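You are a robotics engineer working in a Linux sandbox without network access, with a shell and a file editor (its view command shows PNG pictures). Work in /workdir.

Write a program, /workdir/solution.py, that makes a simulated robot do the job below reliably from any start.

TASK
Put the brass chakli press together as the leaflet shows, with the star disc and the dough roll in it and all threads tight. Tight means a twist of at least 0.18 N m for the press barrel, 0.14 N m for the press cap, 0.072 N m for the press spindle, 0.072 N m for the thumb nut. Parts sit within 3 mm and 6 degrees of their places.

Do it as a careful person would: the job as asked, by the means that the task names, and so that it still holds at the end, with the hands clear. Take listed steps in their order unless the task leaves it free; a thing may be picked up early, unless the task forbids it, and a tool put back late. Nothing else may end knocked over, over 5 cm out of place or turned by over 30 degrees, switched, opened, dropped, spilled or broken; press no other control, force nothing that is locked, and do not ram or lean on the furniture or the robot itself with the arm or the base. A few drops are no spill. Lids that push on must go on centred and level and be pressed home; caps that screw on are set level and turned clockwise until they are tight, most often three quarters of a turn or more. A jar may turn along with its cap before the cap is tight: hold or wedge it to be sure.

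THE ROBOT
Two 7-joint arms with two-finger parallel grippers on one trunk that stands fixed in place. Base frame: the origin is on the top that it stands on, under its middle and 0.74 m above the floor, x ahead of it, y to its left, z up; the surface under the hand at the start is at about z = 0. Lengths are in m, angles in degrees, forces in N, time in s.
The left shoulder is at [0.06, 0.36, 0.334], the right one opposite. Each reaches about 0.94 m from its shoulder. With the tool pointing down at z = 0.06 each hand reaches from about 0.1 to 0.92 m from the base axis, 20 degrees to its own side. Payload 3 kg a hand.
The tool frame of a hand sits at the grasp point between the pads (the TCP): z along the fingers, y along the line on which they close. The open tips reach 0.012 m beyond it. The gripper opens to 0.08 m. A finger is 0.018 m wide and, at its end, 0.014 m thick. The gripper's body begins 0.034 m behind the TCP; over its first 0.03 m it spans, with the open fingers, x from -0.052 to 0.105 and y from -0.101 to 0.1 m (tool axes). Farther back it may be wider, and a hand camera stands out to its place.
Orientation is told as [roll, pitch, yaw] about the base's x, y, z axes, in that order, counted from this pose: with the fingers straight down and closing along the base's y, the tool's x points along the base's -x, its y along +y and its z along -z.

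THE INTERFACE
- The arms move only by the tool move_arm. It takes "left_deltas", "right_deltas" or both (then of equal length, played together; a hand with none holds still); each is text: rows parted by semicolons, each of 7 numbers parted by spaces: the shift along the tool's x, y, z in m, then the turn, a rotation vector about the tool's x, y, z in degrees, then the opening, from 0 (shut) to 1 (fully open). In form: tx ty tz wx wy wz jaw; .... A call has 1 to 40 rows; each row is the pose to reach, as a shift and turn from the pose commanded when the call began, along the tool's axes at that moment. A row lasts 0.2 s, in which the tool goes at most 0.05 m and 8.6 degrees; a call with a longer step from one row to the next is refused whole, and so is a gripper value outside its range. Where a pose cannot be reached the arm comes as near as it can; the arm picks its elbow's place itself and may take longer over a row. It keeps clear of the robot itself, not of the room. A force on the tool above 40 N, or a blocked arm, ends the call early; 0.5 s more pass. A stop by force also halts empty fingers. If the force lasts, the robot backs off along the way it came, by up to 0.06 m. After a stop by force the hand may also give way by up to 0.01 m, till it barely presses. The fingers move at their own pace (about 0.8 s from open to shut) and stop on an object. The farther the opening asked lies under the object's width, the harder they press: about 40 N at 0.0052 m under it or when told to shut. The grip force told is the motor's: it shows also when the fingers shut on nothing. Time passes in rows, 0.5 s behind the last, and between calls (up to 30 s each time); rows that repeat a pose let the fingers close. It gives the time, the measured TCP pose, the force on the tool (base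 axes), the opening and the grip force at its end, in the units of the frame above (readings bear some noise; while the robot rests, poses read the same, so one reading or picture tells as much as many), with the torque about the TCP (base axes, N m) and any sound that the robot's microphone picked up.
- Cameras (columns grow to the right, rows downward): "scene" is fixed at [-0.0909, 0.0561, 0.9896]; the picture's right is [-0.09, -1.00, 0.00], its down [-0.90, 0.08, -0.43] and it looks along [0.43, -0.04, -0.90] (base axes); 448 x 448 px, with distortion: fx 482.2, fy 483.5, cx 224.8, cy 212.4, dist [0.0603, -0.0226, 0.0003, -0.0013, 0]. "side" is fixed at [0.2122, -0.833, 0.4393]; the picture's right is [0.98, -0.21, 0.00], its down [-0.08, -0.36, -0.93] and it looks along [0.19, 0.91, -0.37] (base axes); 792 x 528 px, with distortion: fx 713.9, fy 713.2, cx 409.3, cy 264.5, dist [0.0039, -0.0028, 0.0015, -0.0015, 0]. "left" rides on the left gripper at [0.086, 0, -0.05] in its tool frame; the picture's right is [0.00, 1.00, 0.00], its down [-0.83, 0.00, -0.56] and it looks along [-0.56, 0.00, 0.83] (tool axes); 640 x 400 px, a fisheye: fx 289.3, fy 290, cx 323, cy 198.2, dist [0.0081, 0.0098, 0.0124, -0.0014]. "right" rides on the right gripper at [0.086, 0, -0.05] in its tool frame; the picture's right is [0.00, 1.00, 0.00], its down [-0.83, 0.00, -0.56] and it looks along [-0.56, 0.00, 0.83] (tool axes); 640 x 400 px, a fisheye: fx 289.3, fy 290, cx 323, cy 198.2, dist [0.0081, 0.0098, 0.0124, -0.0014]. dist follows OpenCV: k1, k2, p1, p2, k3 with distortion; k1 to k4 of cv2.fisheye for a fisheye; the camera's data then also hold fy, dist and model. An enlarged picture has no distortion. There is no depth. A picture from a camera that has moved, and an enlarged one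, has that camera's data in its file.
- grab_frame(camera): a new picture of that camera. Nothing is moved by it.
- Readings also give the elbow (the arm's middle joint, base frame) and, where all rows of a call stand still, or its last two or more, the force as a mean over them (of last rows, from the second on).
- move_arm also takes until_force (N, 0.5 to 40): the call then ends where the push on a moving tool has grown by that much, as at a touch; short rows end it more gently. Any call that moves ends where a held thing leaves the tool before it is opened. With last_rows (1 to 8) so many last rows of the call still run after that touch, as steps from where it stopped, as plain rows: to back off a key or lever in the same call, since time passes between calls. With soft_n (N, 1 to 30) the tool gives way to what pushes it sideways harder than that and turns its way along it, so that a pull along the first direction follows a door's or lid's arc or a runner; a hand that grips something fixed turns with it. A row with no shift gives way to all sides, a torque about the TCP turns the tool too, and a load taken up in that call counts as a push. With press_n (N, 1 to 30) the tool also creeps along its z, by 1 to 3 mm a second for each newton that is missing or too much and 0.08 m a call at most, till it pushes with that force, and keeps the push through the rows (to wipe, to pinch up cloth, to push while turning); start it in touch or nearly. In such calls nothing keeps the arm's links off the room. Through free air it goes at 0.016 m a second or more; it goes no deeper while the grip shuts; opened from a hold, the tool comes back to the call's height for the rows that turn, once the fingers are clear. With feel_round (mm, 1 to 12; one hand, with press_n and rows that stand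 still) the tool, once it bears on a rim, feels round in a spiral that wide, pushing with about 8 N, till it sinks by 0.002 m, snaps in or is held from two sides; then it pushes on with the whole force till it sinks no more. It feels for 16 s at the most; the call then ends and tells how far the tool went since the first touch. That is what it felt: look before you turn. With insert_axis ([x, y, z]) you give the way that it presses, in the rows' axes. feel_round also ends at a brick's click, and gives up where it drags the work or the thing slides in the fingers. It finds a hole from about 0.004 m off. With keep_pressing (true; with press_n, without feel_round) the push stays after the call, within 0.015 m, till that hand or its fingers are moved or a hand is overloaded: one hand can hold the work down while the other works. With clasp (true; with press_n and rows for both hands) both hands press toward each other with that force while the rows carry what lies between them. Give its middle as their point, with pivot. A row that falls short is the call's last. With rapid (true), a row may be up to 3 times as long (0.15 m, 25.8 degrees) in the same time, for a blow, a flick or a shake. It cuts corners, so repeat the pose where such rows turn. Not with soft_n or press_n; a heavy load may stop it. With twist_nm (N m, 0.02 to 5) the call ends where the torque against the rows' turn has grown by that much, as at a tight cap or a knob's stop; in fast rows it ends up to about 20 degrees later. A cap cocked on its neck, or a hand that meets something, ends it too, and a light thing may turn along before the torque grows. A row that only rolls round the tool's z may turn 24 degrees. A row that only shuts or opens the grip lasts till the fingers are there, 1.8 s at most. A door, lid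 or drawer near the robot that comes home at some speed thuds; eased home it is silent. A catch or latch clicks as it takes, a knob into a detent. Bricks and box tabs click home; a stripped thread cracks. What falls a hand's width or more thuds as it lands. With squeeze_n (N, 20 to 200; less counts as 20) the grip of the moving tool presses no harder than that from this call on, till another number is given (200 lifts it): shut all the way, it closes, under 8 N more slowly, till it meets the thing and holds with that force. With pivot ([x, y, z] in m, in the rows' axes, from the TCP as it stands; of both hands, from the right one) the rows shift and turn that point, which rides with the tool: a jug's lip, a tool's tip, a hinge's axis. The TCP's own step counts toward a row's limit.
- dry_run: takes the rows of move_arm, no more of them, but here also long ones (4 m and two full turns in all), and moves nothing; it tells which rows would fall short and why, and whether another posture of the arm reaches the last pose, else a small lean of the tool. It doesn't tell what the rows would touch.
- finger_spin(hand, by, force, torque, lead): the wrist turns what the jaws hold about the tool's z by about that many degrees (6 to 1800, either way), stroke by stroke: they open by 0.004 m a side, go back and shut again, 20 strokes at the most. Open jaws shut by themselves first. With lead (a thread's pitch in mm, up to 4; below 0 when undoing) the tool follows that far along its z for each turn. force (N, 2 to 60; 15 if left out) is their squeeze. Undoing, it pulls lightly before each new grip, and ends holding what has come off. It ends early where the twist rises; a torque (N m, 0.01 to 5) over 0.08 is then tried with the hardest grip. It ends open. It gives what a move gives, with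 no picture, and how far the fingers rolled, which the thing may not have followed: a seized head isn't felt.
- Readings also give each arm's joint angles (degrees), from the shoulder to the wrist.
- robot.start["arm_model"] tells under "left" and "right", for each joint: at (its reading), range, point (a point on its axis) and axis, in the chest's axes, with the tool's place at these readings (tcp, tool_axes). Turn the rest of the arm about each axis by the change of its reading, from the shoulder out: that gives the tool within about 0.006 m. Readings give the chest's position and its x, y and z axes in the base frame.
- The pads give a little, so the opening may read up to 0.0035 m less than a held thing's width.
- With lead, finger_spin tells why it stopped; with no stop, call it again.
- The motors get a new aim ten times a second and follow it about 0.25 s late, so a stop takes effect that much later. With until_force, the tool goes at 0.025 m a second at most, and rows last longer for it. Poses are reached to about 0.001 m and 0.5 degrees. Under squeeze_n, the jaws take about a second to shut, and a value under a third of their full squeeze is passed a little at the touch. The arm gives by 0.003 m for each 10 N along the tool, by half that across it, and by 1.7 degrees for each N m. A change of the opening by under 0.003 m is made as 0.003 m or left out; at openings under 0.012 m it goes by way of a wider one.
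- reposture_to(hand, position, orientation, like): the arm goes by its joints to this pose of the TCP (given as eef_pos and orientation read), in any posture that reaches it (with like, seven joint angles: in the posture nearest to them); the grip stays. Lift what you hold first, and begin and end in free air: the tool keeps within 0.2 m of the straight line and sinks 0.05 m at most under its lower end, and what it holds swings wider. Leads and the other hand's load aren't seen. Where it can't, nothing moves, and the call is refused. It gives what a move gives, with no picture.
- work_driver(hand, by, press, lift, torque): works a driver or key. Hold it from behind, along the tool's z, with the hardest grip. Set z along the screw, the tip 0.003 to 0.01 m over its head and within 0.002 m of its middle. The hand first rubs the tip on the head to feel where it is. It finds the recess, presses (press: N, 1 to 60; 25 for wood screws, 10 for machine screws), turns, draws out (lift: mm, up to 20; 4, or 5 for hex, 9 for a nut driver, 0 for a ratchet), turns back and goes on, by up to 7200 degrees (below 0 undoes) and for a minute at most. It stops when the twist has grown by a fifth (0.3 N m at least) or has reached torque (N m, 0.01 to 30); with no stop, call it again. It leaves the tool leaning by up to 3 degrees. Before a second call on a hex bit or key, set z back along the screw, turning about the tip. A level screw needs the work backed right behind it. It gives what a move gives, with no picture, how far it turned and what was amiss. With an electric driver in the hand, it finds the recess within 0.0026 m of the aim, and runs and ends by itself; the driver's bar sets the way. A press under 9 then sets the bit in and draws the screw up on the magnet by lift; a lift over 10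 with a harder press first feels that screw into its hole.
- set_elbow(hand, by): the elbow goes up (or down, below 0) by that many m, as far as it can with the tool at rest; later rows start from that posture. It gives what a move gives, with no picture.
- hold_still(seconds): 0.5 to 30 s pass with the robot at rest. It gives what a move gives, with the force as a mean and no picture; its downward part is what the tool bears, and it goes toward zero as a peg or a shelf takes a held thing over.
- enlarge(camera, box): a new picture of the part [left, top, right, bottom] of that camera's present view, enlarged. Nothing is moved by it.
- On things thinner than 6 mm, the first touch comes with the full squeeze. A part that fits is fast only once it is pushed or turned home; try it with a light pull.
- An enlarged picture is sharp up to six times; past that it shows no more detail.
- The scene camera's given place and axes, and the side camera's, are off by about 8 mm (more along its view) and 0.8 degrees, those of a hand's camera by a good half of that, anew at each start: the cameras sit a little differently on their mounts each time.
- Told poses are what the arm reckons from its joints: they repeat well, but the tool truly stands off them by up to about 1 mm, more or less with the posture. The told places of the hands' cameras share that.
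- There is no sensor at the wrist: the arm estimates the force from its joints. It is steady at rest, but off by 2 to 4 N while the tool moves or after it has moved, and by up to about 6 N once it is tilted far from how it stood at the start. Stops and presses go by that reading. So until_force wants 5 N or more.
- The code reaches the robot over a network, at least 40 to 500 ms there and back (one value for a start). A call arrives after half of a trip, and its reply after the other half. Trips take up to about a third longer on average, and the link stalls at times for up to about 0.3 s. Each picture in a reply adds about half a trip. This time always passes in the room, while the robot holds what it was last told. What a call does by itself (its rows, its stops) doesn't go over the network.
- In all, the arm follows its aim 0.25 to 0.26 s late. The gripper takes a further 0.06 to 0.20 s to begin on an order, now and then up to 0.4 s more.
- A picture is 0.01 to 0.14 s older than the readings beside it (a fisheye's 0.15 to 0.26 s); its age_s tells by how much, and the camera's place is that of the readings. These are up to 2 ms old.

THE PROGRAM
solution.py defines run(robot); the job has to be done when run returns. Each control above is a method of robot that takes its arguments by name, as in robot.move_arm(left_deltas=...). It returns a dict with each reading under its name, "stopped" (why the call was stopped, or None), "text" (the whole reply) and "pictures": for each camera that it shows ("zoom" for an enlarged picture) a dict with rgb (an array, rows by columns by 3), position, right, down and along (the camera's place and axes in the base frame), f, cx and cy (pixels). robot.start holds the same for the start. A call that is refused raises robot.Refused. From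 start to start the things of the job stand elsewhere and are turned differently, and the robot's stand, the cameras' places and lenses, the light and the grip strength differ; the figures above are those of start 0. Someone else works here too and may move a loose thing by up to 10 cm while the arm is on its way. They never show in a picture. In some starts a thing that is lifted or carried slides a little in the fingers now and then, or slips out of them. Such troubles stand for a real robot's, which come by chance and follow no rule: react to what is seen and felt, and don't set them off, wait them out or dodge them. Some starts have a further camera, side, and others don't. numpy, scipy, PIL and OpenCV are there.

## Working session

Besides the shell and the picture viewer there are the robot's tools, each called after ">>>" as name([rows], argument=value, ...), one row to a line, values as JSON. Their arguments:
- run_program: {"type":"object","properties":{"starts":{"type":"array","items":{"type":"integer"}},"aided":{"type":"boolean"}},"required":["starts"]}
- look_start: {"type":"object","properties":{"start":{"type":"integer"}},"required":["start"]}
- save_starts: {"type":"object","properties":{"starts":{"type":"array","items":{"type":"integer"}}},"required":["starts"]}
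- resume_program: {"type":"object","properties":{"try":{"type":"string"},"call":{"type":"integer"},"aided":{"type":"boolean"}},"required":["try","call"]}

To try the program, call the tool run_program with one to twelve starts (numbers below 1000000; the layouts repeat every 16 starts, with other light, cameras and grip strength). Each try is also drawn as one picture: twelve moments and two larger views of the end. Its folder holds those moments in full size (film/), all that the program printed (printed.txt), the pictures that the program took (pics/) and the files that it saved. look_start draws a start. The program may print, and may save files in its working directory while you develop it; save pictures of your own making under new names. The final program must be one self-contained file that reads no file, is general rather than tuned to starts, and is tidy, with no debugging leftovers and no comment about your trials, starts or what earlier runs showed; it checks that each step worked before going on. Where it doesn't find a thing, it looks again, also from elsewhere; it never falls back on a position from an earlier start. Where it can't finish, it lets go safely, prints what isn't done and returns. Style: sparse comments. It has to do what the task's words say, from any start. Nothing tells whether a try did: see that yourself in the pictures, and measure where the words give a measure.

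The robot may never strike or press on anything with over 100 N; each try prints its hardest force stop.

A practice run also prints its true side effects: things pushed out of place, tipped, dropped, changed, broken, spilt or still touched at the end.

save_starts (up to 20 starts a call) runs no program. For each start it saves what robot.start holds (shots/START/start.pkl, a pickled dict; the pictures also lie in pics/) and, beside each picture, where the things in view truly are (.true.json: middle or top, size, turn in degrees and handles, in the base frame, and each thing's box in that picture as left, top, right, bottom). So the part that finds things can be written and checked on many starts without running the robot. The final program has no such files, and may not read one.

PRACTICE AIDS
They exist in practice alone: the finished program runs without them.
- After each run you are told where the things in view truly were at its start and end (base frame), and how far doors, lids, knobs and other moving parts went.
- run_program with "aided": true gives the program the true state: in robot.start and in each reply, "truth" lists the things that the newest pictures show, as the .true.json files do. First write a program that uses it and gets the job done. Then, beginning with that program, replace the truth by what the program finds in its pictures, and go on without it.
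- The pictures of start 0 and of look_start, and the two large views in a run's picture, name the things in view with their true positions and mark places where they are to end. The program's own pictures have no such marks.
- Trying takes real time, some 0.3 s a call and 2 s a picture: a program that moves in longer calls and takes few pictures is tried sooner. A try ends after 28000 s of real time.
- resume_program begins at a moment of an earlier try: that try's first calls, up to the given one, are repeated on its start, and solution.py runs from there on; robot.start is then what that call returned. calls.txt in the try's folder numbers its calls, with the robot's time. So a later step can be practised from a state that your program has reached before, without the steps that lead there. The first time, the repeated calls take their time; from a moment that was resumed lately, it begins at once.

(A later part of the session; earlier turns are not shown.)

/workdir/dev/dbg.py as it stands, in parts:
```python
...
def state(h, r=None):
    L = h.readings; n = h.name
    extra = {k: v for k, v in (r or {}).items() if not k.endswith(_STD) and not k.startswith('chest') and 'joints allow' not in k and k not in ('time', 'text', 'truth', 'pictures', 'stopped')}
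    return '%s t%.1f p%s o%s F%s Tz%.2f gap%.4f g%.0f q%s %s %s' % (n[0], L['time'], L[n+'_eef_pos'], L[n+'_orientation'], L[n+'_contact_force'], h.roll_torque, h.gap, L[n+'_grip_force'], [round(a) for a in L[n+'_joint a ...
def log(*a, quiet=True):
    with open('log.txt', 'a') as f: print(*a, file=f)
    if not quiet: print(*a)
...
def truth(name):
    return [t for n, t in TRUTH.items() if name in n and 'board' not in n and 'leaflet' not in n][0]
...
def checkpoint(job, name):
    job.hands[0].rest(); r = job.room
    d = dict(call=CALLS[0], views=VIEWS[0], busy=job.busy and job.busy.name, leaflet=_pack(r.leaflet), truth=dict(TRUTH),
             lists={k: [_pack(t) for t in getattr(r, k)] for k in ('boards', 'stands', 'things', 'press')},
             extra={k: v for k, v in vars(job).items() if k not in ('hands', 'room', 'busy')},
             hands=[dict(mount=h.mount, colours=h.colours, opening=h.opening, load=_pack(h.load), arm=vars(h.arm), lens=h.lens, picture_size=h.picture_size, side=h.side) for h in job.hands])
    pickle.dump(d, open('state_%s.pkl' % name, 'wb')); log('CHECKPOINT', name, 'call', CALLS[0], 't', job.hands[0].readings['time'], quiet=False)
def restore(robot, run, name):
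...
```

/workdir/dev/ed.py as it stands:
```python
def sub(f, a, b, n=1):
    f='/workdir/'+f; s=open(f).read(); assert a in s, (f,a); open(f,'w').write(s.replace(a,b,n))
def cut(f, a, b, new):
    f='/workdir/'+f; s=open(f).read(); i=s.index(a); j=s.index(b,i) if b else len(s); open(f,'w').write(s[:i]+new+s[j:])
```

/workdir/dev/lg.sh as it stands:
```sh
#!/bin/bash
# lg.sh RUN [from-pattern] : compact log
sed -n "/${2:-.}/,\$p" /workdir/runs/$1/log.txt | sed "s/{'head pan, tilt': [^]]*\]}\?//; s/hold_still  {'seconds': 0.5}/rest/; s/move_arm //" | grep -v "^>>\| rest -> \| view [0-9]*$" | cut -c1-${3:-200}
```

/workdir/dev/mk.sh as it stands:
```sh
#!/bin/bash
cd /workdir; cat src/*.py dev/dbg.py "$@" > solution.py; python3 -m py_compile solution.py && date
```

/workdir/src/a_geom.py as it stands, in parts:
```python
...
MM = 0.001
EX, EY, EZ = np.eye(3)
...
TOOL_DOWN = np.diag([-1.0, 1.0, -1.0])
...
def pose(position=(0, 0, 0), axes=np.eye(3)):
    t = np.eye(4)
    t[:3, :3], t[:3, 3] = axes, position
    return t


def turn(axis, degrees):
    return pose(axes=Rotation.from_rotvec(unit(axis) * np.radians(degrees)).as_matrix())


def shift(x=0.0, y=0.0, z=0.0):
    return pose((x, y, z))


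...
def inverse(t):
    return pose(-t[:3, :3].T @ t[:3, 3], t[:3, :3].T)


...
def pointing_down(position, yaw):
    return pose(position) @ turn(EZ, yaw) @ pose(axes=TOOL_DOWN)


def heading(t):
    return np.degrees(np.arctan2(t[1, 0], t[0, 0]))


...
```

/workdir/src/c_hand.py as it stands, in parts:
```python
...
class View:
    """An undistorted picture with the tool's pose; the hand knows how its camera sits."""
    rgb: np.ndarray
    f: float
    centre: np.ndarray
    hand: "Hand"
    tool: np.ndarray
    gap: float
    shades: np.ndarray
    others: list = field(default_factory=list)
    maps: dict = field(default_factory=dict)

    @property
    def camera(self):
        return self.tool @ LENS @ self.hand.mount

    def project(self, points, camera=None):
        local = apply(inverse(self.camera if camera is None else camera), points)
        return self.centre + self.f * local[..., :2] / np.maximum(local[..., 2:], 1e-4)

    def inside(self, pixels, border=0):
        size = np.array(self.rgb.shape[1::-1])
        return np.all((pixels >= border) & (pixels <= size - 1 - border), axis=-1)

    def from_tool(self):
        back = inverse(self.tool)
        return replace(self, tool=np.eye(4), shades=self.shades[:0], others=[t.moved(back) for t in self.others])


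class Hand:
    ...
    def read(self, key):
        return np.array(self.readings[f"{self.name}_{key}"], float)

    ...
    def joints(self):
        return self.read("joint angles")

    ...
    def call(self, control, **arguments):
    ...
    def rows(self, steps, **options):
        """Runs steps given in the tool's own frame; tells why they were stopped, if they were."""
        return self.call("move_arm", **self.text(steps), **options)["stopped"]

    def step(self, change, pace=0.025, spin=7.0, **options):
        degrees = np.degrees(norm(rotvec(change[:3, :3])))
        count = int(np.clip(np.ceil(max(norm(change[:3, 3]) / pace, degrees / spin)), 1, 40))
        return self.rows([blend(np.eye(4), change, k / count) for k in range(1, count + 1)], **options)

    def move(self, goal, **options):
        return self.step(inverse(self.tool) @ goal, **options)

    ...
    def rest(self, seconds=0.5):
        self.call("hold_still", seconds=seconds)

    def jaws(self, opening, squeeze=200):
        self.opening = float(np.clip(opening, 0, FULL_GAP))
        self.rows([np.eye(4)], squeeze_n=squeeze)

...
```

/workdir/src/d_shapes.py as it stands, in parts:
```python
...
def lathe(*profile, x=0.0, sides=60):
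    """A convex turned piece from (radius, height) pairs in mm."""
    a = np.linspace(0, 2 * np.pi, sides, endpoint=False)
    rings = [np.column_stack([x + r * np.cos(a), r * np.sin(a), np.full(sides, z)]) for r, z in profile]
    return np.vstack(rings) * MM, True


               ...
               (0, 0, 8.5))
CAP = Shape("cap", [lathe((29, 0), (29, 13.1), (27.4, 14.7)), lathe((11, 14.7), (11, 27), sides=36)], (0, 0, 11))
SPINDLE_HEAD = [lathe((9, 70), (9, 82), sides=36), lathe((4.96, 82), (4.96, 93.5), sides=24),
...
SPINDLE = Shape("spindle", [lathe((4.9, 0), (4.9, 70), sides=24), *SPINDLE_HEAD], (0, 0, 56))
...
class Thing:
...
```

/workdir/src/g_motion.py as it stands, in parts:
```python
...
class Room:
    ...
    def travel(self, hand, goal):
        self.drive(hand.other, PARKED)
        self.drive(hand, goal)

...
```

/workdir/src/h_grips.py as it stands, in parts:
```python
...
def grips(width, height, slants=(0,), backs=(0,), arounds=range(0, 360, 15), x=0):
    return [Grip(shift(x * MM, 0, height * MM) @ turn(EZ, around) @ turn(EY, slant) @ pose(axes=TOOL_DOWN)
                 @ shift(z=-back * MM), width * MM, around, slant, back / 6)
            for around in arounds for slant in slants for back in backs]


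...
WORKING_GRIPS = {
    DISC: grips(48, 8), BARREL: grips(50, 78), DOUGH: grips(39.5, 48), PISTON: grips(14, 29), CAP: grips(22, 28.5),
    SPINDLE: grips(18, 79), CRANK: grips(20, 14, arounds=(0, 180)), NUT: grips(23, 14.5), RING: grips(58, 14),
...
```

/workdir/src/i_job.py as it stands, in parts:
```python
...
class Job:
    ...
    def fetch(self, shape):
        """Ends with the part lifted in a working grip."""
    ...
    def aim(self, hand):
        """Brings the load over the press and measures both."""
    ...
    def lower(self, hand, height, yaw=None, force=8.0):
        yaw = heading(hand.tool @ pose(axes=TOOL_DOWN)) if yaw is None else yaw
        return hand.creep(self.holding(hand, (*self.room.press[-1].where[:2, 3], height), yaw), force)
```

```bash
cd /workdir && python3 - <<'E'
exec(open('dev/ed.py').read())
sub('src/d_shapes.py','lathe((29, 0), (29, 13.1), (27.4, 14.7)), lathe((11, 14.7), (11, 27), sides=36)','lathe((29, 0), (29, 11.5), (27.5, 13)), lathe((11, 13), (11, 27), sides=36)')
sub('src/h_grips.py','CAP: grips(22, 28.5)','CAP: grips(22, 27)')
E
dev/lg.sh 013_start12 . 250 | head -50; grep -h "STOP" runs/*/log.txt | sed 's/.*STOP//' | cut -c1-330 | sort | uniq | head -8
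```

```text
   #162 1 rows to 0 0 0 0 0 0 0.75 {'squeeze_n': 200} -> r t236.1 p[0.2848, 0.031, 0.0877] o[0.1, -0.1, 19.9] F[-0.3, -0.8, -0.9] Tz-0.09 gap0.0596 g0 q[30, 14, 27, 146, -18, 22, 53]  
   #163 13 rows to 0 0 0 0 0 113.1 0.75  -> r t239.3 p[0.2849, 0.0305, 0.088] o[0.0, -0.1, -92.6] F[0.4, -0.3, -0.9] Tz-0.10 gap0.0596 g0 q[-13, 36, 66, 142, -59, 38, -166]  
   #164 1 rows to 0 0 0 0 0 0 0 {'squeeze_n': 200} -> r t240.8 p[0.2849, 0.0306, 0.0879] o[-0.1, -0.1, -93.0] F[0.2, -0.3, -0.7] Tz-0.06 gap0.0495 g45 q[-13, 36, 66, 142, -59, 38, -166]  
   #165 4 rows to 0 0 0 0 0 0 0 {'press_n': 20} -> r t242.3 p[0.285, 0.0307, 0.0878] o[-0.1, -0.1, -93.0] F[-1.4, -6.1, 19.0] Tz-0.02 gap0.0495 g46 q[-13, 36, 66, 142, -59, 38, -166]  
   #166 15 rows to 0 0 0 0 0 -60 0 {'press_n': 20} -> r t246.5 p[0.2851, 0.0315, 0.0856] o[-0.1, -0.3, -32.9] F[-1.5, -3.3, 20.0] Tz-0.04 gap0.0495 g45 q[44, 14, 14, 146, -10, 21, 100]  
ring -91.0 [0.285, 0.031, 0.007] barrel 65.0 [0.007, 0.097]
   #168 1 rows to 0 0 0 0 0 0 0.75 {'squeeze_n': 200} -> r t248.4 p[0.285, 0.0316, 0.0856] o[-0.1, -0.2, -32.9] F[0.4, 1.0, -0.4] Tz-0.03 gap0.0594 g0 q[44, 14, 14, 146, -10, 21, 100]  
   #169 15 rows to 0 0 0 0 0 65.8 0.75  -> r t252.0 p[0.2844, 0.0307, 0.0777] o[0.2, 0.0, -98.5] F[-0.8, 0.5, -0.8] Tz0.14 gap0.0594 g0 q[-9, 34, 62, 142, -59, 36, -160]  
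   #170 1 rows to 0 0 0 0 0 0 0 {'squeeze_n': 200} -> r t253.6 p[0.2845, 0.0307, 0.0776] o[0.1, 0.0, -98.8] F[-0.6, 0.5, -0.8] Tz0.14 gap0.0497 g45 q[-9, 34, 62, 142, -59, 36, -160]  
   #171 4 rows to 0 0 0 0 0 0 0 {'press_n': 20} -> r t255.1 p[0.2845, 0.0308, 0.0776] o[0.1, 0.0, -98.8] F[-2.3, -5.5, 18.7] Tz0.15 gap0.0497 g45 q[-9, 34, 61, 142, -59, 36, -160]  
   #172 15 rows to 0 0 0 0 0 -60 0 {'press_n': 20} -> r t259.3 p[0.2861, 0.0313, 0.0753] o[0.1, -0.3, -38.7] F[0.2, -4.6, 19.2] Tz-0.05 gap0.0497 g45 q[50, 15, 8, 146, -8, 19, 104]  
ring -92.0 [0.285, 0.032, 0.007] barrel 125.0 [0.006, 0.096]
   #174 1 rows to 0 0 0 0 0 0 0.75 {'squeeze_n': 200} -> r t261.2 p[0.286, 0.0314, 0.0752] o[0.1, -0.3, -38.6] F[-0.1, -0.3, 0.0] Tz-0.11 gap0.0596 g0 q[50, 15, 8, 146, -8, 19, 104]  
   #175 15 rows to 0 0 0 0 0 61.7 0.75  -> r t264.8 p[0.2846, 0.0303, 0.0671] o[0.2, -0.1, -100.4] F[-1.5, -0.5, -0.2] Tz-0.03 gap0.0596 g0 q[-6, 34, 58, 141, -60, 34, -158]  
   #176 1 rows to 0 0 0 0 0 0 0 {'squeeze_n': 200} -> r t266.4 p[0.2845, 0.0304, 0.0671] o[0.2, -0.1, -100.6] F[-1.6, -0.4, -0.2] Tz-0.04 gap0.0499 g45 q[-6, 34, 58, 141, -60, 34, -158]  
   #177 4 rows to 0 0 0 0 0 0 0 {'press_n': 20} -> r t267.8 p[0.2845, 0.0304, 0.067] o[0.2, -0.1, -100.6] F[-3.2, -6.4, 19.2] Tz-0.03 gap0.0499 g45 q[-6, 34, 58, 141, -60, 34, -158]  
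   #178 1 rows to 0 0 0 0 0 10 0 {'press_n': 20} -> r t268.6 p[0.2841, 0.0305, 0.067] o[0.2, -0.1, -110.3] F[-2.9, -5.2, 19.2] Tz-0.08 gap0.0499 g45 q[-5, 33, 57, 141, -58, 33, -149]  
   #179 1 rows to 0 0 0 0 0 10 0 {'press_n': 20} -> r t269.5 p[0.2838, 0.031, 0.0668] o[0.2, -0.1, -120.3] F[-2.6, -5.3, 19.6] Tz-0.12 gap0.0499 g45 q[-3, 32, 56, 142, -57, 32, -140]  
   #180 1 rows to 0 0 0 0 0 10 0 {'press_n': 20} -> r t270.3 p[0.2835, 0.0312, 0.0667] o[0.1, -0.1, -130.4] F[-3.2, -3.9, 18.1] Tz-0.05 gap0.0499 g45 q[-2, 31, 54, 142, -55, 31, -131]  
   #181 1 rows to 0 0 0 0 0 10 0 {'press_n': 20} -> r t271.1 p[0.2834, 0.0318, 0.0667] o[0.1, -0.1, -140.5] F[-4.6, -3.9, 19.3] Tz-0.00 gap0.0499 g45 q[0, 30, 53, 142, -53, 30, -122]  
ring -92.0 [0.285, 0.032, 0.007] barrel 85.0 [0.005, 0.095]
   #183 1 rows to 0 0 0 0 0 10 0 {'press_n': 20} -> r t272.2 p[0.2832, 0.0322, 0.0666] o[0.1, -0.1, -150.2] F[-3.9, -0.4, 17.1] Tz-0.10 gap0.0499 g45 q[1, 29, 52, 142, -52, 29, -113]  
   #184 1 rows to 0 0 0 0 0 10 0 {'press_n': 20} -> r t273.1 p[0.2829, 0.0325, 0.0664] o[0.1, -0.1, -160.3] F[-6.2, -2.4, 20.4] Tz-0.08 gap0.0499 g45 q[3, 28, 50, 142, -50, 28, -104]  
   #185 1 rows to 0 0 0 0 0 10 0 {'press_n': 20} -> r t273.9 p[0.2828, 0.0329, 0.0663] o[0.2, -0.1, -170.5] F[-6.0, -2.4, 21.2] Tz-0.15 gap0.0499 g45 q[5, 27, 48, 142, -48, 27, -95]  
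   #186 1 rows to 0 0 0 0 0 10 0 {'press_n': 20} -> r t274.7 p[0.2828, 0.033, 0.0665] o[0.1, -0.1, 179.6] F[-5.6, 0.4, 19.6] Tz0.02 gap0.0499 g45 q[6, 26, 47, 142, -46, 26, -86]  
ring -93.0 [0.286, 0.032, 0.007] barrel 45.0 [0.005, 0.095]
   #188 1 rows to 0 0 0 0 0 10 0 {'press_n': 20} -> r t275.8 p[0.2836, 0.0333, 0.0664] o[0.2, -0.1, 169.8] F[-5.6, 3.6, 17.3] Tz-0.10 gap0.0499 g45 q[8, 26, 45, 143, -44, 26, -78]  
   #189 1 rows to 0 0 0 0 0 10 0 {'press_n': 20} -> r t276.6 p[0.2838, 0.0337, 0.0663] o[0.2, -0.1, 159.7] F[-4.4, 1.8, 19.9] Tz-0.11 gap0.0499 g45 q[10, 25, 44, 143, -42, 25, -69]  
   #190 1 rows to 0 0 0 0 0 10 0 {'press_n': 20} -> r t277.4 p[0.2842, 0.0342, 0.0662] o[0.2, -0.1, 149.7] F[-3.2, 2.5, 19.6] Tz-0.33 gap0.0499 g45 q[12, 24, 42, 143, -41, 24, -60]  
   #191 1 rows to 0 0 0 0 0 10 0 {'press_n': 20} -> r t278.2 p[0.2853, 0.0334, 0.0661] o[0.1, -0.1, 139.5] F[-1.8, 3.1, 20.3] Tz-0.18 gap0.0499 g45 q[14, 23, 40, 143, -39, 24, -52]  
ring -96.0 [0.287, 0.031, 0.007] barrel 5.0 [0.005, 0.095]
   #193 1 rows to 0 0 0 0 0 10 0 {'press_n': 20} -> r t279.3 p[0.286, 0.0333, 0.0658] o[0.2, -0.1, 129.7] F[0.0, 2.0, 16.3] Tz-0.15 gap0.0499 g45 q[16, 22, 38, 143, -37, 23, -43]  
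   #194 1 rows to 0 0 0 0 0 10 0 {'press_n': 20} -> r t280.2 p[0.2858, 0.0322, 0.0659] o[0.1, 0.0, 119.8] F[2.4, -2.6, 23.2] Tz-0.48 gap0.0499 g46 q[18, 22, 36, 144, -35, 22, -34]  
   #195 1 rows to 0 0 0 0 0 10 0 {'press_n': 20} -> r t281.0 p[0.2861, 0.0331, 0.0656] o[-0.3, -0.1, 110.0] F[1.9, 1.3, 15.7] Tz-0.37 gap0.0499 g45 q[20, 21, 34, 144, -34, 21, -25]  
   #196 1 rows to 0 0 0 0 0 10 0 {'press_n': 20} -> r t281.8 p[0.2862, 0.0332, 0.0654] o[-0.4, -0.1, 99.8] F[-0.9, -1.1, 18.7] Tz-0.33 gap0.0499 g44 q[23, 21, 32, 144, -32, 21, -16]  
ring -123.0 [0.287, 0.03, 0.007] barrel -34.0 [0.005, 0.095]
   #198 1 rows to 0 0 0 0 0 10 0 {'press_n': 20} -> r t283.0 p[0.2865, 0.0334, 0.0652] o[-0.3, -0.3, 89.9] F[0.6, -1.7, 20.1] Tz-0.37 gap0.0499 g45 q[25, 20, 30, 144, -30, 20, -8]  
   #199 1 rows to 0 0 0 0 0 10 0 {'press_n': 20} -> r t283.8 p[0.2868, 0.0332, 0.0648] o[-0.2, -0.3, 79.7] F[2.4, 0.5, 16.9] Tz-0.19 gap0.0499 g45 q[27, 20, 28, 144, -28, 20, 1]  
   #200 1 rows to 0 0 0 0 0 10 0 {'press_n': 20} -> r t284.6 p[0.2863, 0.0334, 0.0648] o[-0.2, -0.3, 69.6] F[2.8, -1.1, 16.3] Tz-0.28 gap0.0499 g45 q[29, 19, 26, 145, -26, 20, 10]  
   #201 1 rows to 0 0 0 0 0 10 0 {'press_n': 20} -> r t285.4 p[0.2866, 0.0338, 0.0649] o[-0.1, -0.2, 59.8] F[-0.1, 0.1, 23.5] Tz-0.21 gap0.0499 g45 q[32, 19, 24, 145, -24, 19, 18]  
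ring -161.0 [0.286, 0.031, 0.007] barrel -73.0 [0.005, 0.095]
CHECKPOINT barrel_tight call 203 t 286.8
 stopped (right hand): the force on the tool passed its limit at 40 N (the readings are from after the stop); the commanded pose is now the measured one {'head pan, tilt': [16.5, 68.8], 'stops so far': '1, the hardest at 40 N', 'stopped (right hand)': 'the force on the tool passed its limit at 40 N (the readings are from after t
 stopped in row 1 (right hand): the arm was blocked (arm near the robot's body); the commanded pose is now the measured one {'right hand out of reach, approached as far as the arm can': "row 1 (row 1: the arm would meet the robot's body; short by 0.0 m and 8.0 degrees)", 'head pan, tilt': [12.6, 68.8], 'stops so far': 1, 'stoppe
 stopped in row 1 (right hand): the held thing left the tool; the commanded pose is now the measured one {'head pan, tilt': [12.6, 68.8], 'stopped in row 1 (right hand)': 'the held thing left the tool; the commanded pose is now the measured one'}
 stopped in row 4 (left hand): the force on the tool changed by as much as was asked; the commanded pose now lies on the row's line, as far along as the tool got {'head pan, tilt': [12.6, 68.8], 'stopped in row 4 (left hand)': "the force on the tool changed by as much as was asked; the commanded pose now lies on the row's line, 
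 stopped in row 4 (right hand): the force on the tool changed by as much as was asked; the commanded pose now lies on the row's line, as far along as the tool got {'head pan, tilt': [12.6, 68.8], 'stopped in row 4 (right hand)': "the force on the tool changed by as much as was asked; the commanded pose now lies on the row's line
 stopped in row 4 (right hand): the held thing left the tool; the commanded pose is now the measured one {'head pan, tilt': [12.6, 68.8], 'stopped in row 4 (right hand)': 'the held thing left the tool; the commanded pose is now the measured one'}
 stopped in row 8 (left hand): the force on the tool changed by as much as was asked; the commanded pose now lies on the row's line, as far along as the tool got {'head pan, tilt': [12.6, 68.8], 'stopped in row 8 (left hand)': "the force on the tool changed by as much as was asked; the commanded pose now lies on the row's line, 
 stopped in row 9 (right hand): the held thing left the tool; the commanded pose is now the measured one {'head pan, tilt': [12.6, 68.8], 'stopped in row 9 (right hand)': 'the held thing left the tool; the commanded pose is now the measured one'}
```

```bash
cd /workdir && cat > dev/x_screw.py <<'E'
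def status(h, *names):
    h.call('grab_frame', camera='scene'); 
    out = ' | '.join('%s %s yaw %s tilt %s z %s' % (n, truth(n)['centre'][:2], truth(n)['yaw'], truth(n)['tilt'], truth(n)['foot_top_z']) for n in names)
    log('  TRUE', out, quiet=False)
def first_stroke(job, h, degrees, **opts):
    axis, tool = shift(*job.room.press[-1].where[:2, 3]), h.tool
    n = int(np.ceil(degrees / 8))
    return h.rows([np.eye(4)] * 2 + [inverse(tool) @ axis @ turn(EZ, -degrees * k / n) @ inverse(axis) @ tool for k in range(1, n + 1)], **opts)
def regrip(job, h, z, press, spare=0.012):
    h.load = None
    h.jaws(h.gap + spare)
    back = h.arm.low[6] + 25 - h.joints[6]; n = int(np.ceil(abs(back) / 22))
    up = shift(z=-0.4 * MM * press - 0.001)
    h.rows([up] + [up @ turn(EZ, back * k / n) for k in range(1, n + 1)])
    h.move(pointing_down((*job.room.press[-1].where[:2, 3], z), heading(h.tool @ pose(axes=TOOL_DOWN))))
    h.jaws(0)
def stroke(h, degrees, **opts):
    n = int(np.ceil(degrees / 20))
    return h.rows([np.eye(4)] * 2 + [turn(EZ, degrees * k / n) for k in range(1, n + 1)], **opts)
E
cat > dev/e10.py <<'E'
def run(robot):
    job = restore(robot, '018_start12', 'cap_on'); room = job.room; h = job.busy
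    status(h, 'cap', 'ring')
    log(first_stroke(job, h, 240, press_n=12, twist_nm=0.12)); status(h, 'cap', 'ring')
    for k in range(3):
        regrip(job, h, truth('cap')['foot_top_z'][0] + 0.027, 12 if k == 0 else 25)
        r = stroke(h, 300, press_n=25, twist_nm=0.15); status(h, 'cap', 'ring')
        if r:
            for i in range(3):
                stroke(h, 30, press_n=25, twist_nm=0.15); status(h, 'cap', 'ring')
            break
    h.jaws(0.04); h.step(shift(z=-0.06)); 
    room.press.append(Thing(CAP, room.press[0].where @ shift(z=truth('cap')['foot_top_z'][0]))); checkpoint(job, 'cap')
    h = job.fetch(SPINDLE); job.aim(h); checkpoint(job, 'spindle_aimed')
    log('touch', job.lower(h, 0.116)); log('touch', job.lower(h, 0.095)); h.rest(); status(h, 'spindle', 'cap'); checkpoint(job, 'spindle_on')
E
dev/mk.sh dev/x_screw.py dev/e10.py
```

```text
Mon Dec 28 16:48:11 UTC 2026
```

>>> resume_program(try="runs/018_start12", call=346, aided=true)

```text
start 12: the program crashed; ended at 521 s after 19 calls; force stops 1, the hardest at 40 N; side effects: none; picture: runs/019_start12/film.png
truly, at the start (base frame, m): press ring middle [0.285, 0.03, 0.007], turned -90.0 degrees; star disc middle [0.365, 0.245, 0.023], turned -90.0 degrees; dough roll middle [0.279, 0.235, 0.033], turned 11.0 degrees; press piston middle [0.229, 0.332, 0.025], turned -54.0 degrees; press crank middle [0.401, -0.197, 0.03], turned 25.0 degrees; press barrel middle [0.387, -0.121, 0.033], turned 62.0 degrees; press cap middle [0.245, -0.13, 0.022], turned 158.0 degrees; press spindle middle [0.36, -0.25, 0.059], turned 90.0 degrees; thumb nut middle [0.228, -0.23, 0.017], turned -64.0 degrees; chakli press leaflet middle [0.581, 0.002, 0.133], turned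 -91.0 degrees; sieve disc middle [0.365, 0.175, 0.023], turned -90.0 degrees; white crank board middle [0.305, -0.185, 0.022], turned -90.0 degrees; ribbon disc middle [0.365, 0.315, 0.023], turned -90.0 degrees; white disc board middle [0.305, 0.245, 0.011], turned -90.0 degrees
truly, at the end (base frame, m): press ring middle [0.285, 0.03, 0.007], turned -161.0 degrees; press piston middle [0.286, 0.03, 0.072], turned 166.0 degrees; press crank middle [0.401, -0.197, 0.03], turned 25.0 degrees; press barrel middle [0.285, 0.03, 0.05], turned -72.0 degrees; press cap middle [0.285, 0.03, 0.102], turned 36.0 degrees; press spindle middle [0.36, -0.25, 0.059], turned 90.0 degrees; thumb nut middle [0.228, -0.23, 0.017], turned -64.0 degrees; sieve disc middle [0.365, 0.175, 0.023], turned -90.0 degrees; white disc board middle [0.305, 0.245, 0.011], turned -90.0 degrees; white crank board middle [0.305, -0.185, 0.022], turned -90.0 degrees; chakli press leaflet middle [0.581, 0.002, 0.133], turned -91.0 degrees; ribbon disc middle [0.365, 0.315, 0.023], turned -90.0 degrees
  TRUE cap [0.285, 0.031] yaw 103.0 tilt 0 z [0.089, 0.116] | ring [0.285, 0.031] yaw -162.0 tilt 0 z [0.0, 0.014]
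  TRUE cap [0.285, 0.031] yaw 64.0 tilt 0 z [0.089, 0.116] | ring [0.285, 0.031] yaw -162.0 tilt 0 z [0.0, 0.014]
  TRUE cap [0.284, 0.03] yaw 35.0 tilt 0 z [0.089, 0.116] | ring [0.284, 0.03] yaw -161.0 tilt 0 z [0.0, 0.014]
  TRUE cap [0.285, 0.03] yaw 35.0 tilt 0 z [0.089, 0.116] | ring [0.284, 0.03] yaw -161.0 tilt 0 z [0.0, 0.014]
  TRUE cap [0.285, 0.03] yaw 35.0 tilt 0 z [0.089, 0.116] | ring [0.284, 0.03] yaw -161.0 tilt 0 z [0.0, 0.014]
  TRUE cap [0.285, 0.03] yaw 35.0 tilt 0 z [0.089, 0.116] | ring [0.285, 0.03] yaw -161.0 tilt 0 z [0.0, 0.014]
CHECKPOINT cap call 364 t 519.7
Traceback (most recent call last):
  File "solution.py", line 1635, in run
    h = job.fetch(SPINDLE); job.aim(h); checkpoint(job, 'spindle_aimed')
  File "solution.py", line 1585, in g
    try: r = f(self, *a, **k)
             ~^^^^^^^^^^^^^^^
  File "solution.py", line 1453, in fetch
    thing, views = self.inspect(hand, self.known(shape))
                   ~~~~~~~~~~~~^^^^^^^^^^^^^^^^^^^^^^^^^
  File "solution.py", line 1585, in g
    try: r = f(self, *a, **k)
             ~^^^^^^^^^^^^^^^
  File "solution.py", line 1380, in inspect
    views = self.close_views(hand, thing)
  File "solution.py", line 1377, in close_views
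    return self.views_from(hand, postures, lambda: thing.points[::5], 0.022)
           ~~~~~~~~~~~~~~~^^^^^^^^^^^^^^^^^^^^^^^^^^^^^^^^^^^^^^^^^^^^^^^^^^
  File "solution.py", line 1362, in views_from
    self.room.travel(hand, posture)
    ~~~~~~~~~~~~~~~~^^^^^^^^^^^^^^^
  File "solution.py", line 1038, in travel
    self.drive(hand, goal)
    ~~~~~~~~~~^^^^^^^^^^^^
  File "solution.py", line 1033, in drive
    for posture in self.route(hand, goal):
                   ~~~~~~~~~~^^^^^^^^^^^^
  File "solution.py", line 1029, in route
    raise Trouble(f"no clear way for the {hand.name} arm")
<run_path>.Trouble: no clear way for the left arm
```

```bash
cd /workdir && dev/lg.sh 019_start12 . 330 | head -50
```

```text
   #347 grab_frame  {'camera': 'scene'} -> l t500.9 p[0.2841, 0.0324, 0.116] o[0.5, 3.1, 139.9] F[0.6, -1.9, 0.4] Tz-0.02 gap0.0207 g45 q[57, 1, -1, 159, -1, 17, -164]  {'taken': ''}
  TRUE cap [0.285, 0.031] yaw 103.0 tilt 0 z [0.089, 0.116] | ring [0.285, 0.031] yaw -162.0 tilt 0 z [0.0, 0.014]
   #348 32 rows to 0.0028 0.001 0.0002 6.49 1.05 -119.82 0 {'press_n': 12, 'twist_nm': 0.12} -> l t503.5 p[0.285, 0.0327, 0.1156] o[0.5, 3.1, 100.8] F[-1.7, 0.9, 0.2] Tz-0.22 gap0.0207 g45 q[54, 1, 2, 158, 5, 18, -208] STOP stopped in row 8 (left hand): the torque grew by the amount asked; the commanded pose is now the measured 
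stopped in row 8 (left hand): the torque grew by the amount asked; the commanded pose is now the measured one
   #349 grab_frame  {'camera': 'scene'} -> l t503.5 p[0.285, 0.0327, 0.1156] o[0.5, 3.1, 100.8] F[-1.7, 0.9, 0.2] Tz-0.22 gap0.0207 g45 q[54, 1, 2, 158, 5, 18, -208] STOP stopped in row 8 (left hand): the torque grew by the amount asked; the commanded pose is now the measured one {'taken': ''}
  TRUE cap [0.285, 0.031] yaw 64.0 tilt 0 z [0.089, 0.116] | ring [0.285, 0.031] yaw -162.0 tilt 0 z [0.0, 0.014]
   #350 1 rows to 0 0 0 0 0 0 0.41 {'squeeze_n': 200} -> l t504.9 p[0.285, 0.0327, 0.1155] o[0.5, 3.1, 100.8] F[-1.3, 0.6, -0.5] Tz-0.15 gap0.0328 g0 q[54, 1, 2, 158, 5, 18, -208]  
   #351 3 rows to 0 0 -0.0058 0 0 24.5 0.41  -> l t508.8 p[0.2854, 0.0325, 0.1222] o[-0.9, 3.0, 75.8] F[-0.3, 0.0, -1.1] Tz0.05 gap0.0328 g0 q[-40, 32, 84, 154, -59, 36, -188]  
   #352 1 rows to 0.0006 -0.0003 0.0063 -0.9 -3 0.02 0.41  -> l t509.7 p[0.2853, 0.0322, 0.1158] o[0.1, 0.0, 76.1] F[0.7, -0.2, -0.3] Tz-0.02 gap0.0328 g0 q[-36, 32, 82, 152, -58, 39, -188]  
   #353 1 rows to 0 0 0 0 0 0 0 {'squeeze_n': 200} -> l t510.9 p[0.2853, 0.032, 0.1157] o[0.2, 0.0, 76.1] F[1.6, 0.0, 0.5] Tz-0.05 gap0.0216 g45 q[-36, 32, 82, 152, -58, 39, -188]  
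   #354 17 rows to 0 0 0 0 0 -60 0 {'press_n': 25, 'twist_nm': 0.15} -> l t512.7 p[0.2849, 0.0309, 0.1158] o[0.0, -0.2, 45.5] F[-1.6, -0.5, -0.4] Tz0.01 gap0.0213 g45 q[-39, 53, 85, 150, -74, 56, -210] STOP stopped in row 5 (left hand): the force on the tool passed its limit at 40 N (the readings are from after the stop); the co
   #355 grab_frame  {'camera': 'scene'} -> l t512.7 p[0.2849, 0.0309, 0.1158] o[0.0, -0.2, 45.5] F[-1.6, -0.5, -0.4] Tz0.01 gap0.0213 g45 q[-39, 53, 85, 150, -74, 56, -210] STOP stopped in row 5 (left hand): the force on the tool passed its limit at 40 N (the readings are from after the stop); the commanded pose is now the measu
  TRUE cap [0.284, 0.03] yaw 35.0 tilt 0 z [0.089, 0.116] | ring [0.284, 0.03] yaw -161.0 tilt 0 z [0.0, 0.014]
   #356 4 rows to 0 0 0 0 0 30 0 {'press_n': 25, 'twist_nm': 0.15} -> l t513.8 p[0.285, 0.0309, 0.1158] o[0.0, -0.2, 45.6] F[-2.0, -0.4, -0.4] Tz-0.01 gap0.0213 g45 q[-39, 53, 85, 150, -73, 56, -210]  {'left hand out of reach, approached as far as the arm can': 'row 1 (row 1: joint 7 at its end (1 is at the shoulder); short by 0
   #357 grab_frame  {'camera': 'scene'} -> l t513.8 p[0.285, 0.0309, 0.1158] o[0.0, -0.2, 45.6] F[-2.0, -0.4, -0.4] Tz-0.01 gap0.0213 g45 q[-39, 53, 85, 150, -73, 56, -210]  {'taken': ''}
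  TRUE cap [0.285, 0.03] yaw 35.0 tilt 0 z [0.089, 0.116] | ring [0.284, 0.03] yaw -161.0 tilt 0 z [0.0, 0.014]
   #358 4 rows to 0 0 0 0 0 30 0 {'press_n': 25, 'twist_nm': 0.15} -> l t514.9 p[0.285, 0.0309, 0.1158] o[0.0, -0.2, 45.6] F[-2.0, -0.6, -0.3] Tz-0.01 gap0.0213 g44 q[-39, 53, 85, 150, -73, 56, -210]  {'left hand out of reach, approached as far as the arm can': 'row 1 (row 1: joint 7 at its end (1 is at the shoulder); short by 0
   #359 grab_frame  {'camera': 'scene'} -> l t514.9 p[0.285, 0.0309, 0.1158] o[0.0, -0.2, 45.6] F[-2.0, -0.6, -0.3] Tz-0.01 gap0.0213 g44 q[-39, 53, 85, 150, -73, 56, -210]  {'taken': ''}
  TRUE cap [0.285, 0.03] yaw 35.0 tilt 0 z [0.089, 0.116] | ring [0.284, 0.03] yaw -161.0 tilt 0 z [0.0, 0.014]
   #360 4 rows to 0 0 0 0 0 30 0 {'press_n': 25, 'twist_nm': 0.15} -> l t515.9 p[0.2851, 0.0309, 0.1158] o[0.0, -0.2, 45.6] F[-1.8, -0.5, -0.3] Tz-0.00 gap0.0213 g45 q[-39, 53, 85, 150, -73, 56, -210]  {'left hand out of reach, approached as far as the arm can': 'row 1 (row 1: joint 7 at its end (1 is at the shoulder); short by 
   #361 grab_frame  {'camera': 'scene'} -> l t515.9 p[0.2851, 0.0309, 0.1158] o[0.0, -0.2, 45.6] F[-1.8, -0.5, -0.3] Tz-0.00 gap0.0213 g45 q[-39, 53, 85, 150, -73, 56, -210]  {'taken': ''}
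  TRUE cap [0.285, 0.03] yaw 35.0 tilt 0 z [0.089, 0.116] | ring [0.285, 0.03] yaw -161.0 tilt 0 z [0.0, 0.014]
   #362 1 rows to 0 0 0 0 0 0 0.5 {'squeeze_n': 200} -> l t517.3 p[0.2849, 0.0308, 0.1157] o[-0.2, -0.2, 45.6] F[0.1, 0.1, -1.1] Tz-0.05 gap0.0403 g0 q[-39, 52, 84, 150, -73, 55, -210]  , 'stops so far': '1, the hardest at 40 N'}
   #363 3 rows to 0 0 -0.06 0 0 0 0.5  -> l t518.5 p[0.2849, 0.0317, 0.1757] o[0.1, 0.2, 45.5] F[-1.1, -0.5, -1.2] Tz0.05 gap0.0403 g0 q[-43, 75, 97, 149, -76, 80, -209]  , 'stops so far': '1, the hardest at 40 N'}
CHECKPOINT cap call 364 t 519.7
<< plan_pick 0.3s spindle    foot [ 361.3 -249.3    7.4] lean 0.4 axis [-0.008 -0.001  1.   ] head -0.0 q 0.62 | pick left cost 0.4 around 240 slant 0 open 34
   #365 1 rows to 0 0 0 0 0 0 1 {'squeeze_n': 200} -> l t521.2 p[0.285, 0.0315, 0.1755] o[0.1, 0.2, 45.5] F[-1.4, -0.5, -1.0] Tz0.06 gap0.0801 g0 q[-43, 74, 97, 149, -76, 80, -209]  , 'stops so far': '1, the hardest at 40 N'}
<< inspect TROUBLE no clear way for the left arm
<< fetch TROUBLE no clear way for the left arm
```

```bash
cd /workdir
python3 - <<'E'
exec(open('/workdir/dev/ed.py').read())
sub('src/c_hand.py','''    @property
    def gap(self):''','''    @property
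    def winding(self):
        """How far the wrist is rolled clockwise from the middle of its range."""
        return (self.joints[6] - self.arm.easy[6]) * self.arm.roll_sign

    @property
    def gap(self):''')
sub('dev/x_screw.py','back = h.arm.low[6] + 25 - h.joints[6]','back = -120 - h.winding')
sub('dev/dbg.py',"    return '%s t%.1f p%s","    extra = {k: str(v)[:150] for k, v in extra.items() if not k.startswith(('head pan', 'stopped', 'stops so', 'taken'))}\n    return '%s t%.1f p%s")
sub('dev/dbg.py',"('STOP ' + L['stopped'])","('STOP ' + L['stopped'].replace('the commanded pose', 'cmd')[8:120])")
E
cat >> dev/x_screw.py <<'E'
def unwind(job, h):
    job.room.travel(h, np.append(h.joints[:6], h.arm.easy[6] - 115 * h.arm.roll_sign))
E
cat > dev/e10.py <<'E'
def run(robot):
    job = restore(robot, '018_start12', 'cap_aimed'); room = job.room; h = job.busy
    job.aim(h); unwind(job, h)
    log('touch', job.lower(h, 0.092)); log('touch', job.lower(h, 0.085)); status(h, 'cap', 'ring')
    log(first_stroke(job, h, 240, press_n=12, twist_nm=0.12)); status(h, 'cap', 'ring')
    for k in range(4):
        regrip(job, h, truth('cap')['foot_top_z'][0] + 0.027, 12 if k == 0 else 25)
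        r = stroke(h, 240, press_n=25, twist_nm=0.15); status(h, 'cap', 'ring')
        if r:
            for i in range(3):
                if h.winding < 100: stroke(h, 30, press_n=25, twist_nm=0.15); status(h, 'cap', 'ring')
            if truth('cap')['foot_top_z'][0] < 0.0865: break
    h.jaws(0.04); h.step(shift(z=-0.06)); 
    room.press.append(Thing(CAP, room.press[0].where @ shift(z=truth('cap')['foot_top_z'][0]))); checkpoint(job, 'cap')
    h = job.fetch(SPINDLE); job.aim(h); unwind(job, h); checkpoint(job, 'spindle_aimed')
    log('touch', job.lower(h, 0.116)); log('touch', job.lower(h, 0.095)); h.rest(); status(h, 'spindle', 'cap'); checkpoint(job, 'spindle_on')
E
dev/mk.sh dev/x_screw.py dev/e10.py
```

```text
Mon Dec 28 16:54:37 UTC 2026
```

>>> resume_program(try="runs/018_start12", call=338, aided=true)

```text
start 12: the program ran to its end; ended at 607 s after 80 calls; force stops 0; side effects: press spindle is still touched; picture: runs/020_start12/film.png
truly, at the start (base frame, m): press ring middle [0.285, 0.03, 0.007], turned -90.0 degrees; star disc middle [0.365, 0.245, 0.023], turned -90.0 degrees; dough roll middle [0.279, 0.235, 0.033], turned 11.0 degrees; press piston middle [0.229, 0.332, 0.025], turned -54.0 degrees; press crank middle [0.401, -0.197, 0.03], turned 25.0 degrees; press barrel middle [0.387, -0.121, 0.033], turned 62.0 degrees; press cap middle [0.245, -0.13, 0.022], turned 158.0 degrees; press spindle middle [0.36, -0.25, 0.059], turned 90.0 degrees; thumb nut middle [0.228, -0.23, 0.017], turned -64.0 degrees; chakli press leaflet middle [0.581, 0.002, 0.133], turned -91.0 degrees; sieve disc middle [0.365, 0.175, 0.023], turned -90.0 degrees; white crank board middle [0.305, -0.185, 0.022], turned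 -90.0 degrees; ribbon disc middle [0.365, 0.315, 0.023], turned -90.0 degrees; white disc board middle [0.305, 0.245, 0.011], turned -90.0 degrees
truly, at the end (base frame, m): press ring middle [0.286, 0.03, 0.007], turned -154.0 degrees; press piston middle [0.287, 0.031, 0.072], turned 173.0 degrees; press crank middle [0.401, -0.197, 0.03], turned 25.0 degrees; press barrel middle [0.286, 0.03, 0.05], turned -66.0 degrees; press cap middle [0.286, 0.03, 0.1], turned -140.0 degrees; press spindle middle [0.286, 0.03, 0.161], turned -150.0 degrees; thumb nut middle [0.228, -0.23, 0.017], turned -64.0 degrees; sieve disc middle [0.365, 0.175, 0.023], turned -90.0 degrees; white disc board middle [0.305, 0.245, 0.011], turned -90.0 degrees; white crank board middle [0.305, -0.185, 0.022], turned -90.0 degrees; chakli press leaflet middle [0.581, 0.002, 0.133], turned -91.0 degrees; ribbon disc middle [0.365, 0.315, 0.023], turned -90.0 degrees
  TRUE cap [0.285, 0.031] yaw -25.0 tilt 0 z [0.089, 0.116] | ring [0.285, 0.032] yaw -161.0 tilt 0 z [0.0, 0.014]
  TRUE cap [0.285, 0.031] yaw -44.0 tilt 0 z [0.089, 0.116] | ring [0.285, 0.032] yaw -160.0 tilt 0 z [0.0, 0.014]
  TRUE cap [0.285, 0.031] yaw -66.0 tilt 0 z [0.089, 0.116] | ring [0.285, 0.031] yaw -155.0 tilt 0 z [0.0, 0.014]
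  TRUE cap [0.286, 0.03] yaw -97.0 tilt 1 z [0.088, 0.116] | ring [0.285, 0.031] yaw -155.0 tilt 1 z [0.0, 0.015]
  TRUE cap [0.286, 0.029] yaw -127.0 tilt 1 z [0.088, 0.116] | ring [0.286, 0.03] yaw -156.0 tilt 1 z [0.0, 0.015]
  TRUE cap [0.286, 0.029] yaw -157.0 tilt 1 z [0.088, 0.116] | ring [0.286, 0.03] yaw -156.0 tilt 1 z [0.0, 0.014]
  TRUE cap [0.286, 0.03] yaw -38.0 tilt 0 z [0.087, 0.114] | ring [0.286, 0.03] yaw -156.0 tilt 0 z [0.0, 0.014]
  TRUE cap [0.285, 0.031] yaw -50.0 tilt 0 z [0.087, 0.114] | ring [0.285, 0.031] yaw -153.0 tilt 0 z [0.0, 0.014]
  TRUE cap [0.286, 0.03] yaw -80.0 tilt 1 z [0.086, 0.114] | ring [0.285, 0.03] yaw -153.0 tilt 1 z [0.0, 0.015]
  TRUE cap [0.287, 0.028] yaw -110.0 tilt 1 z [0.086, 0.115] | ring [0.286, 0.03] yaw -153.0 tilt 1 z [0.0, 0.015]
  TRUE cap [0.287, 0.029] yaw -140.0 tilt 1 z [0.086, 0.114] | ring [0.286, 0.03] yaw -154.0 tilt 1 z [0.0, 0.015]
CHECKPOINT cap call 385 t 555.5
CHECKPOINT spindle_aimed call 411 t 597.3
  TRUE spindle [0.286, 0.03] yaw -150.0 tilt 0 z [0.109, 0.212] | cap [0.286, 0.03] yaw -140.0 tilt 0 z [0.086, 0.113]
CHECKPOINT spindle_on call 418 t 606.5
```

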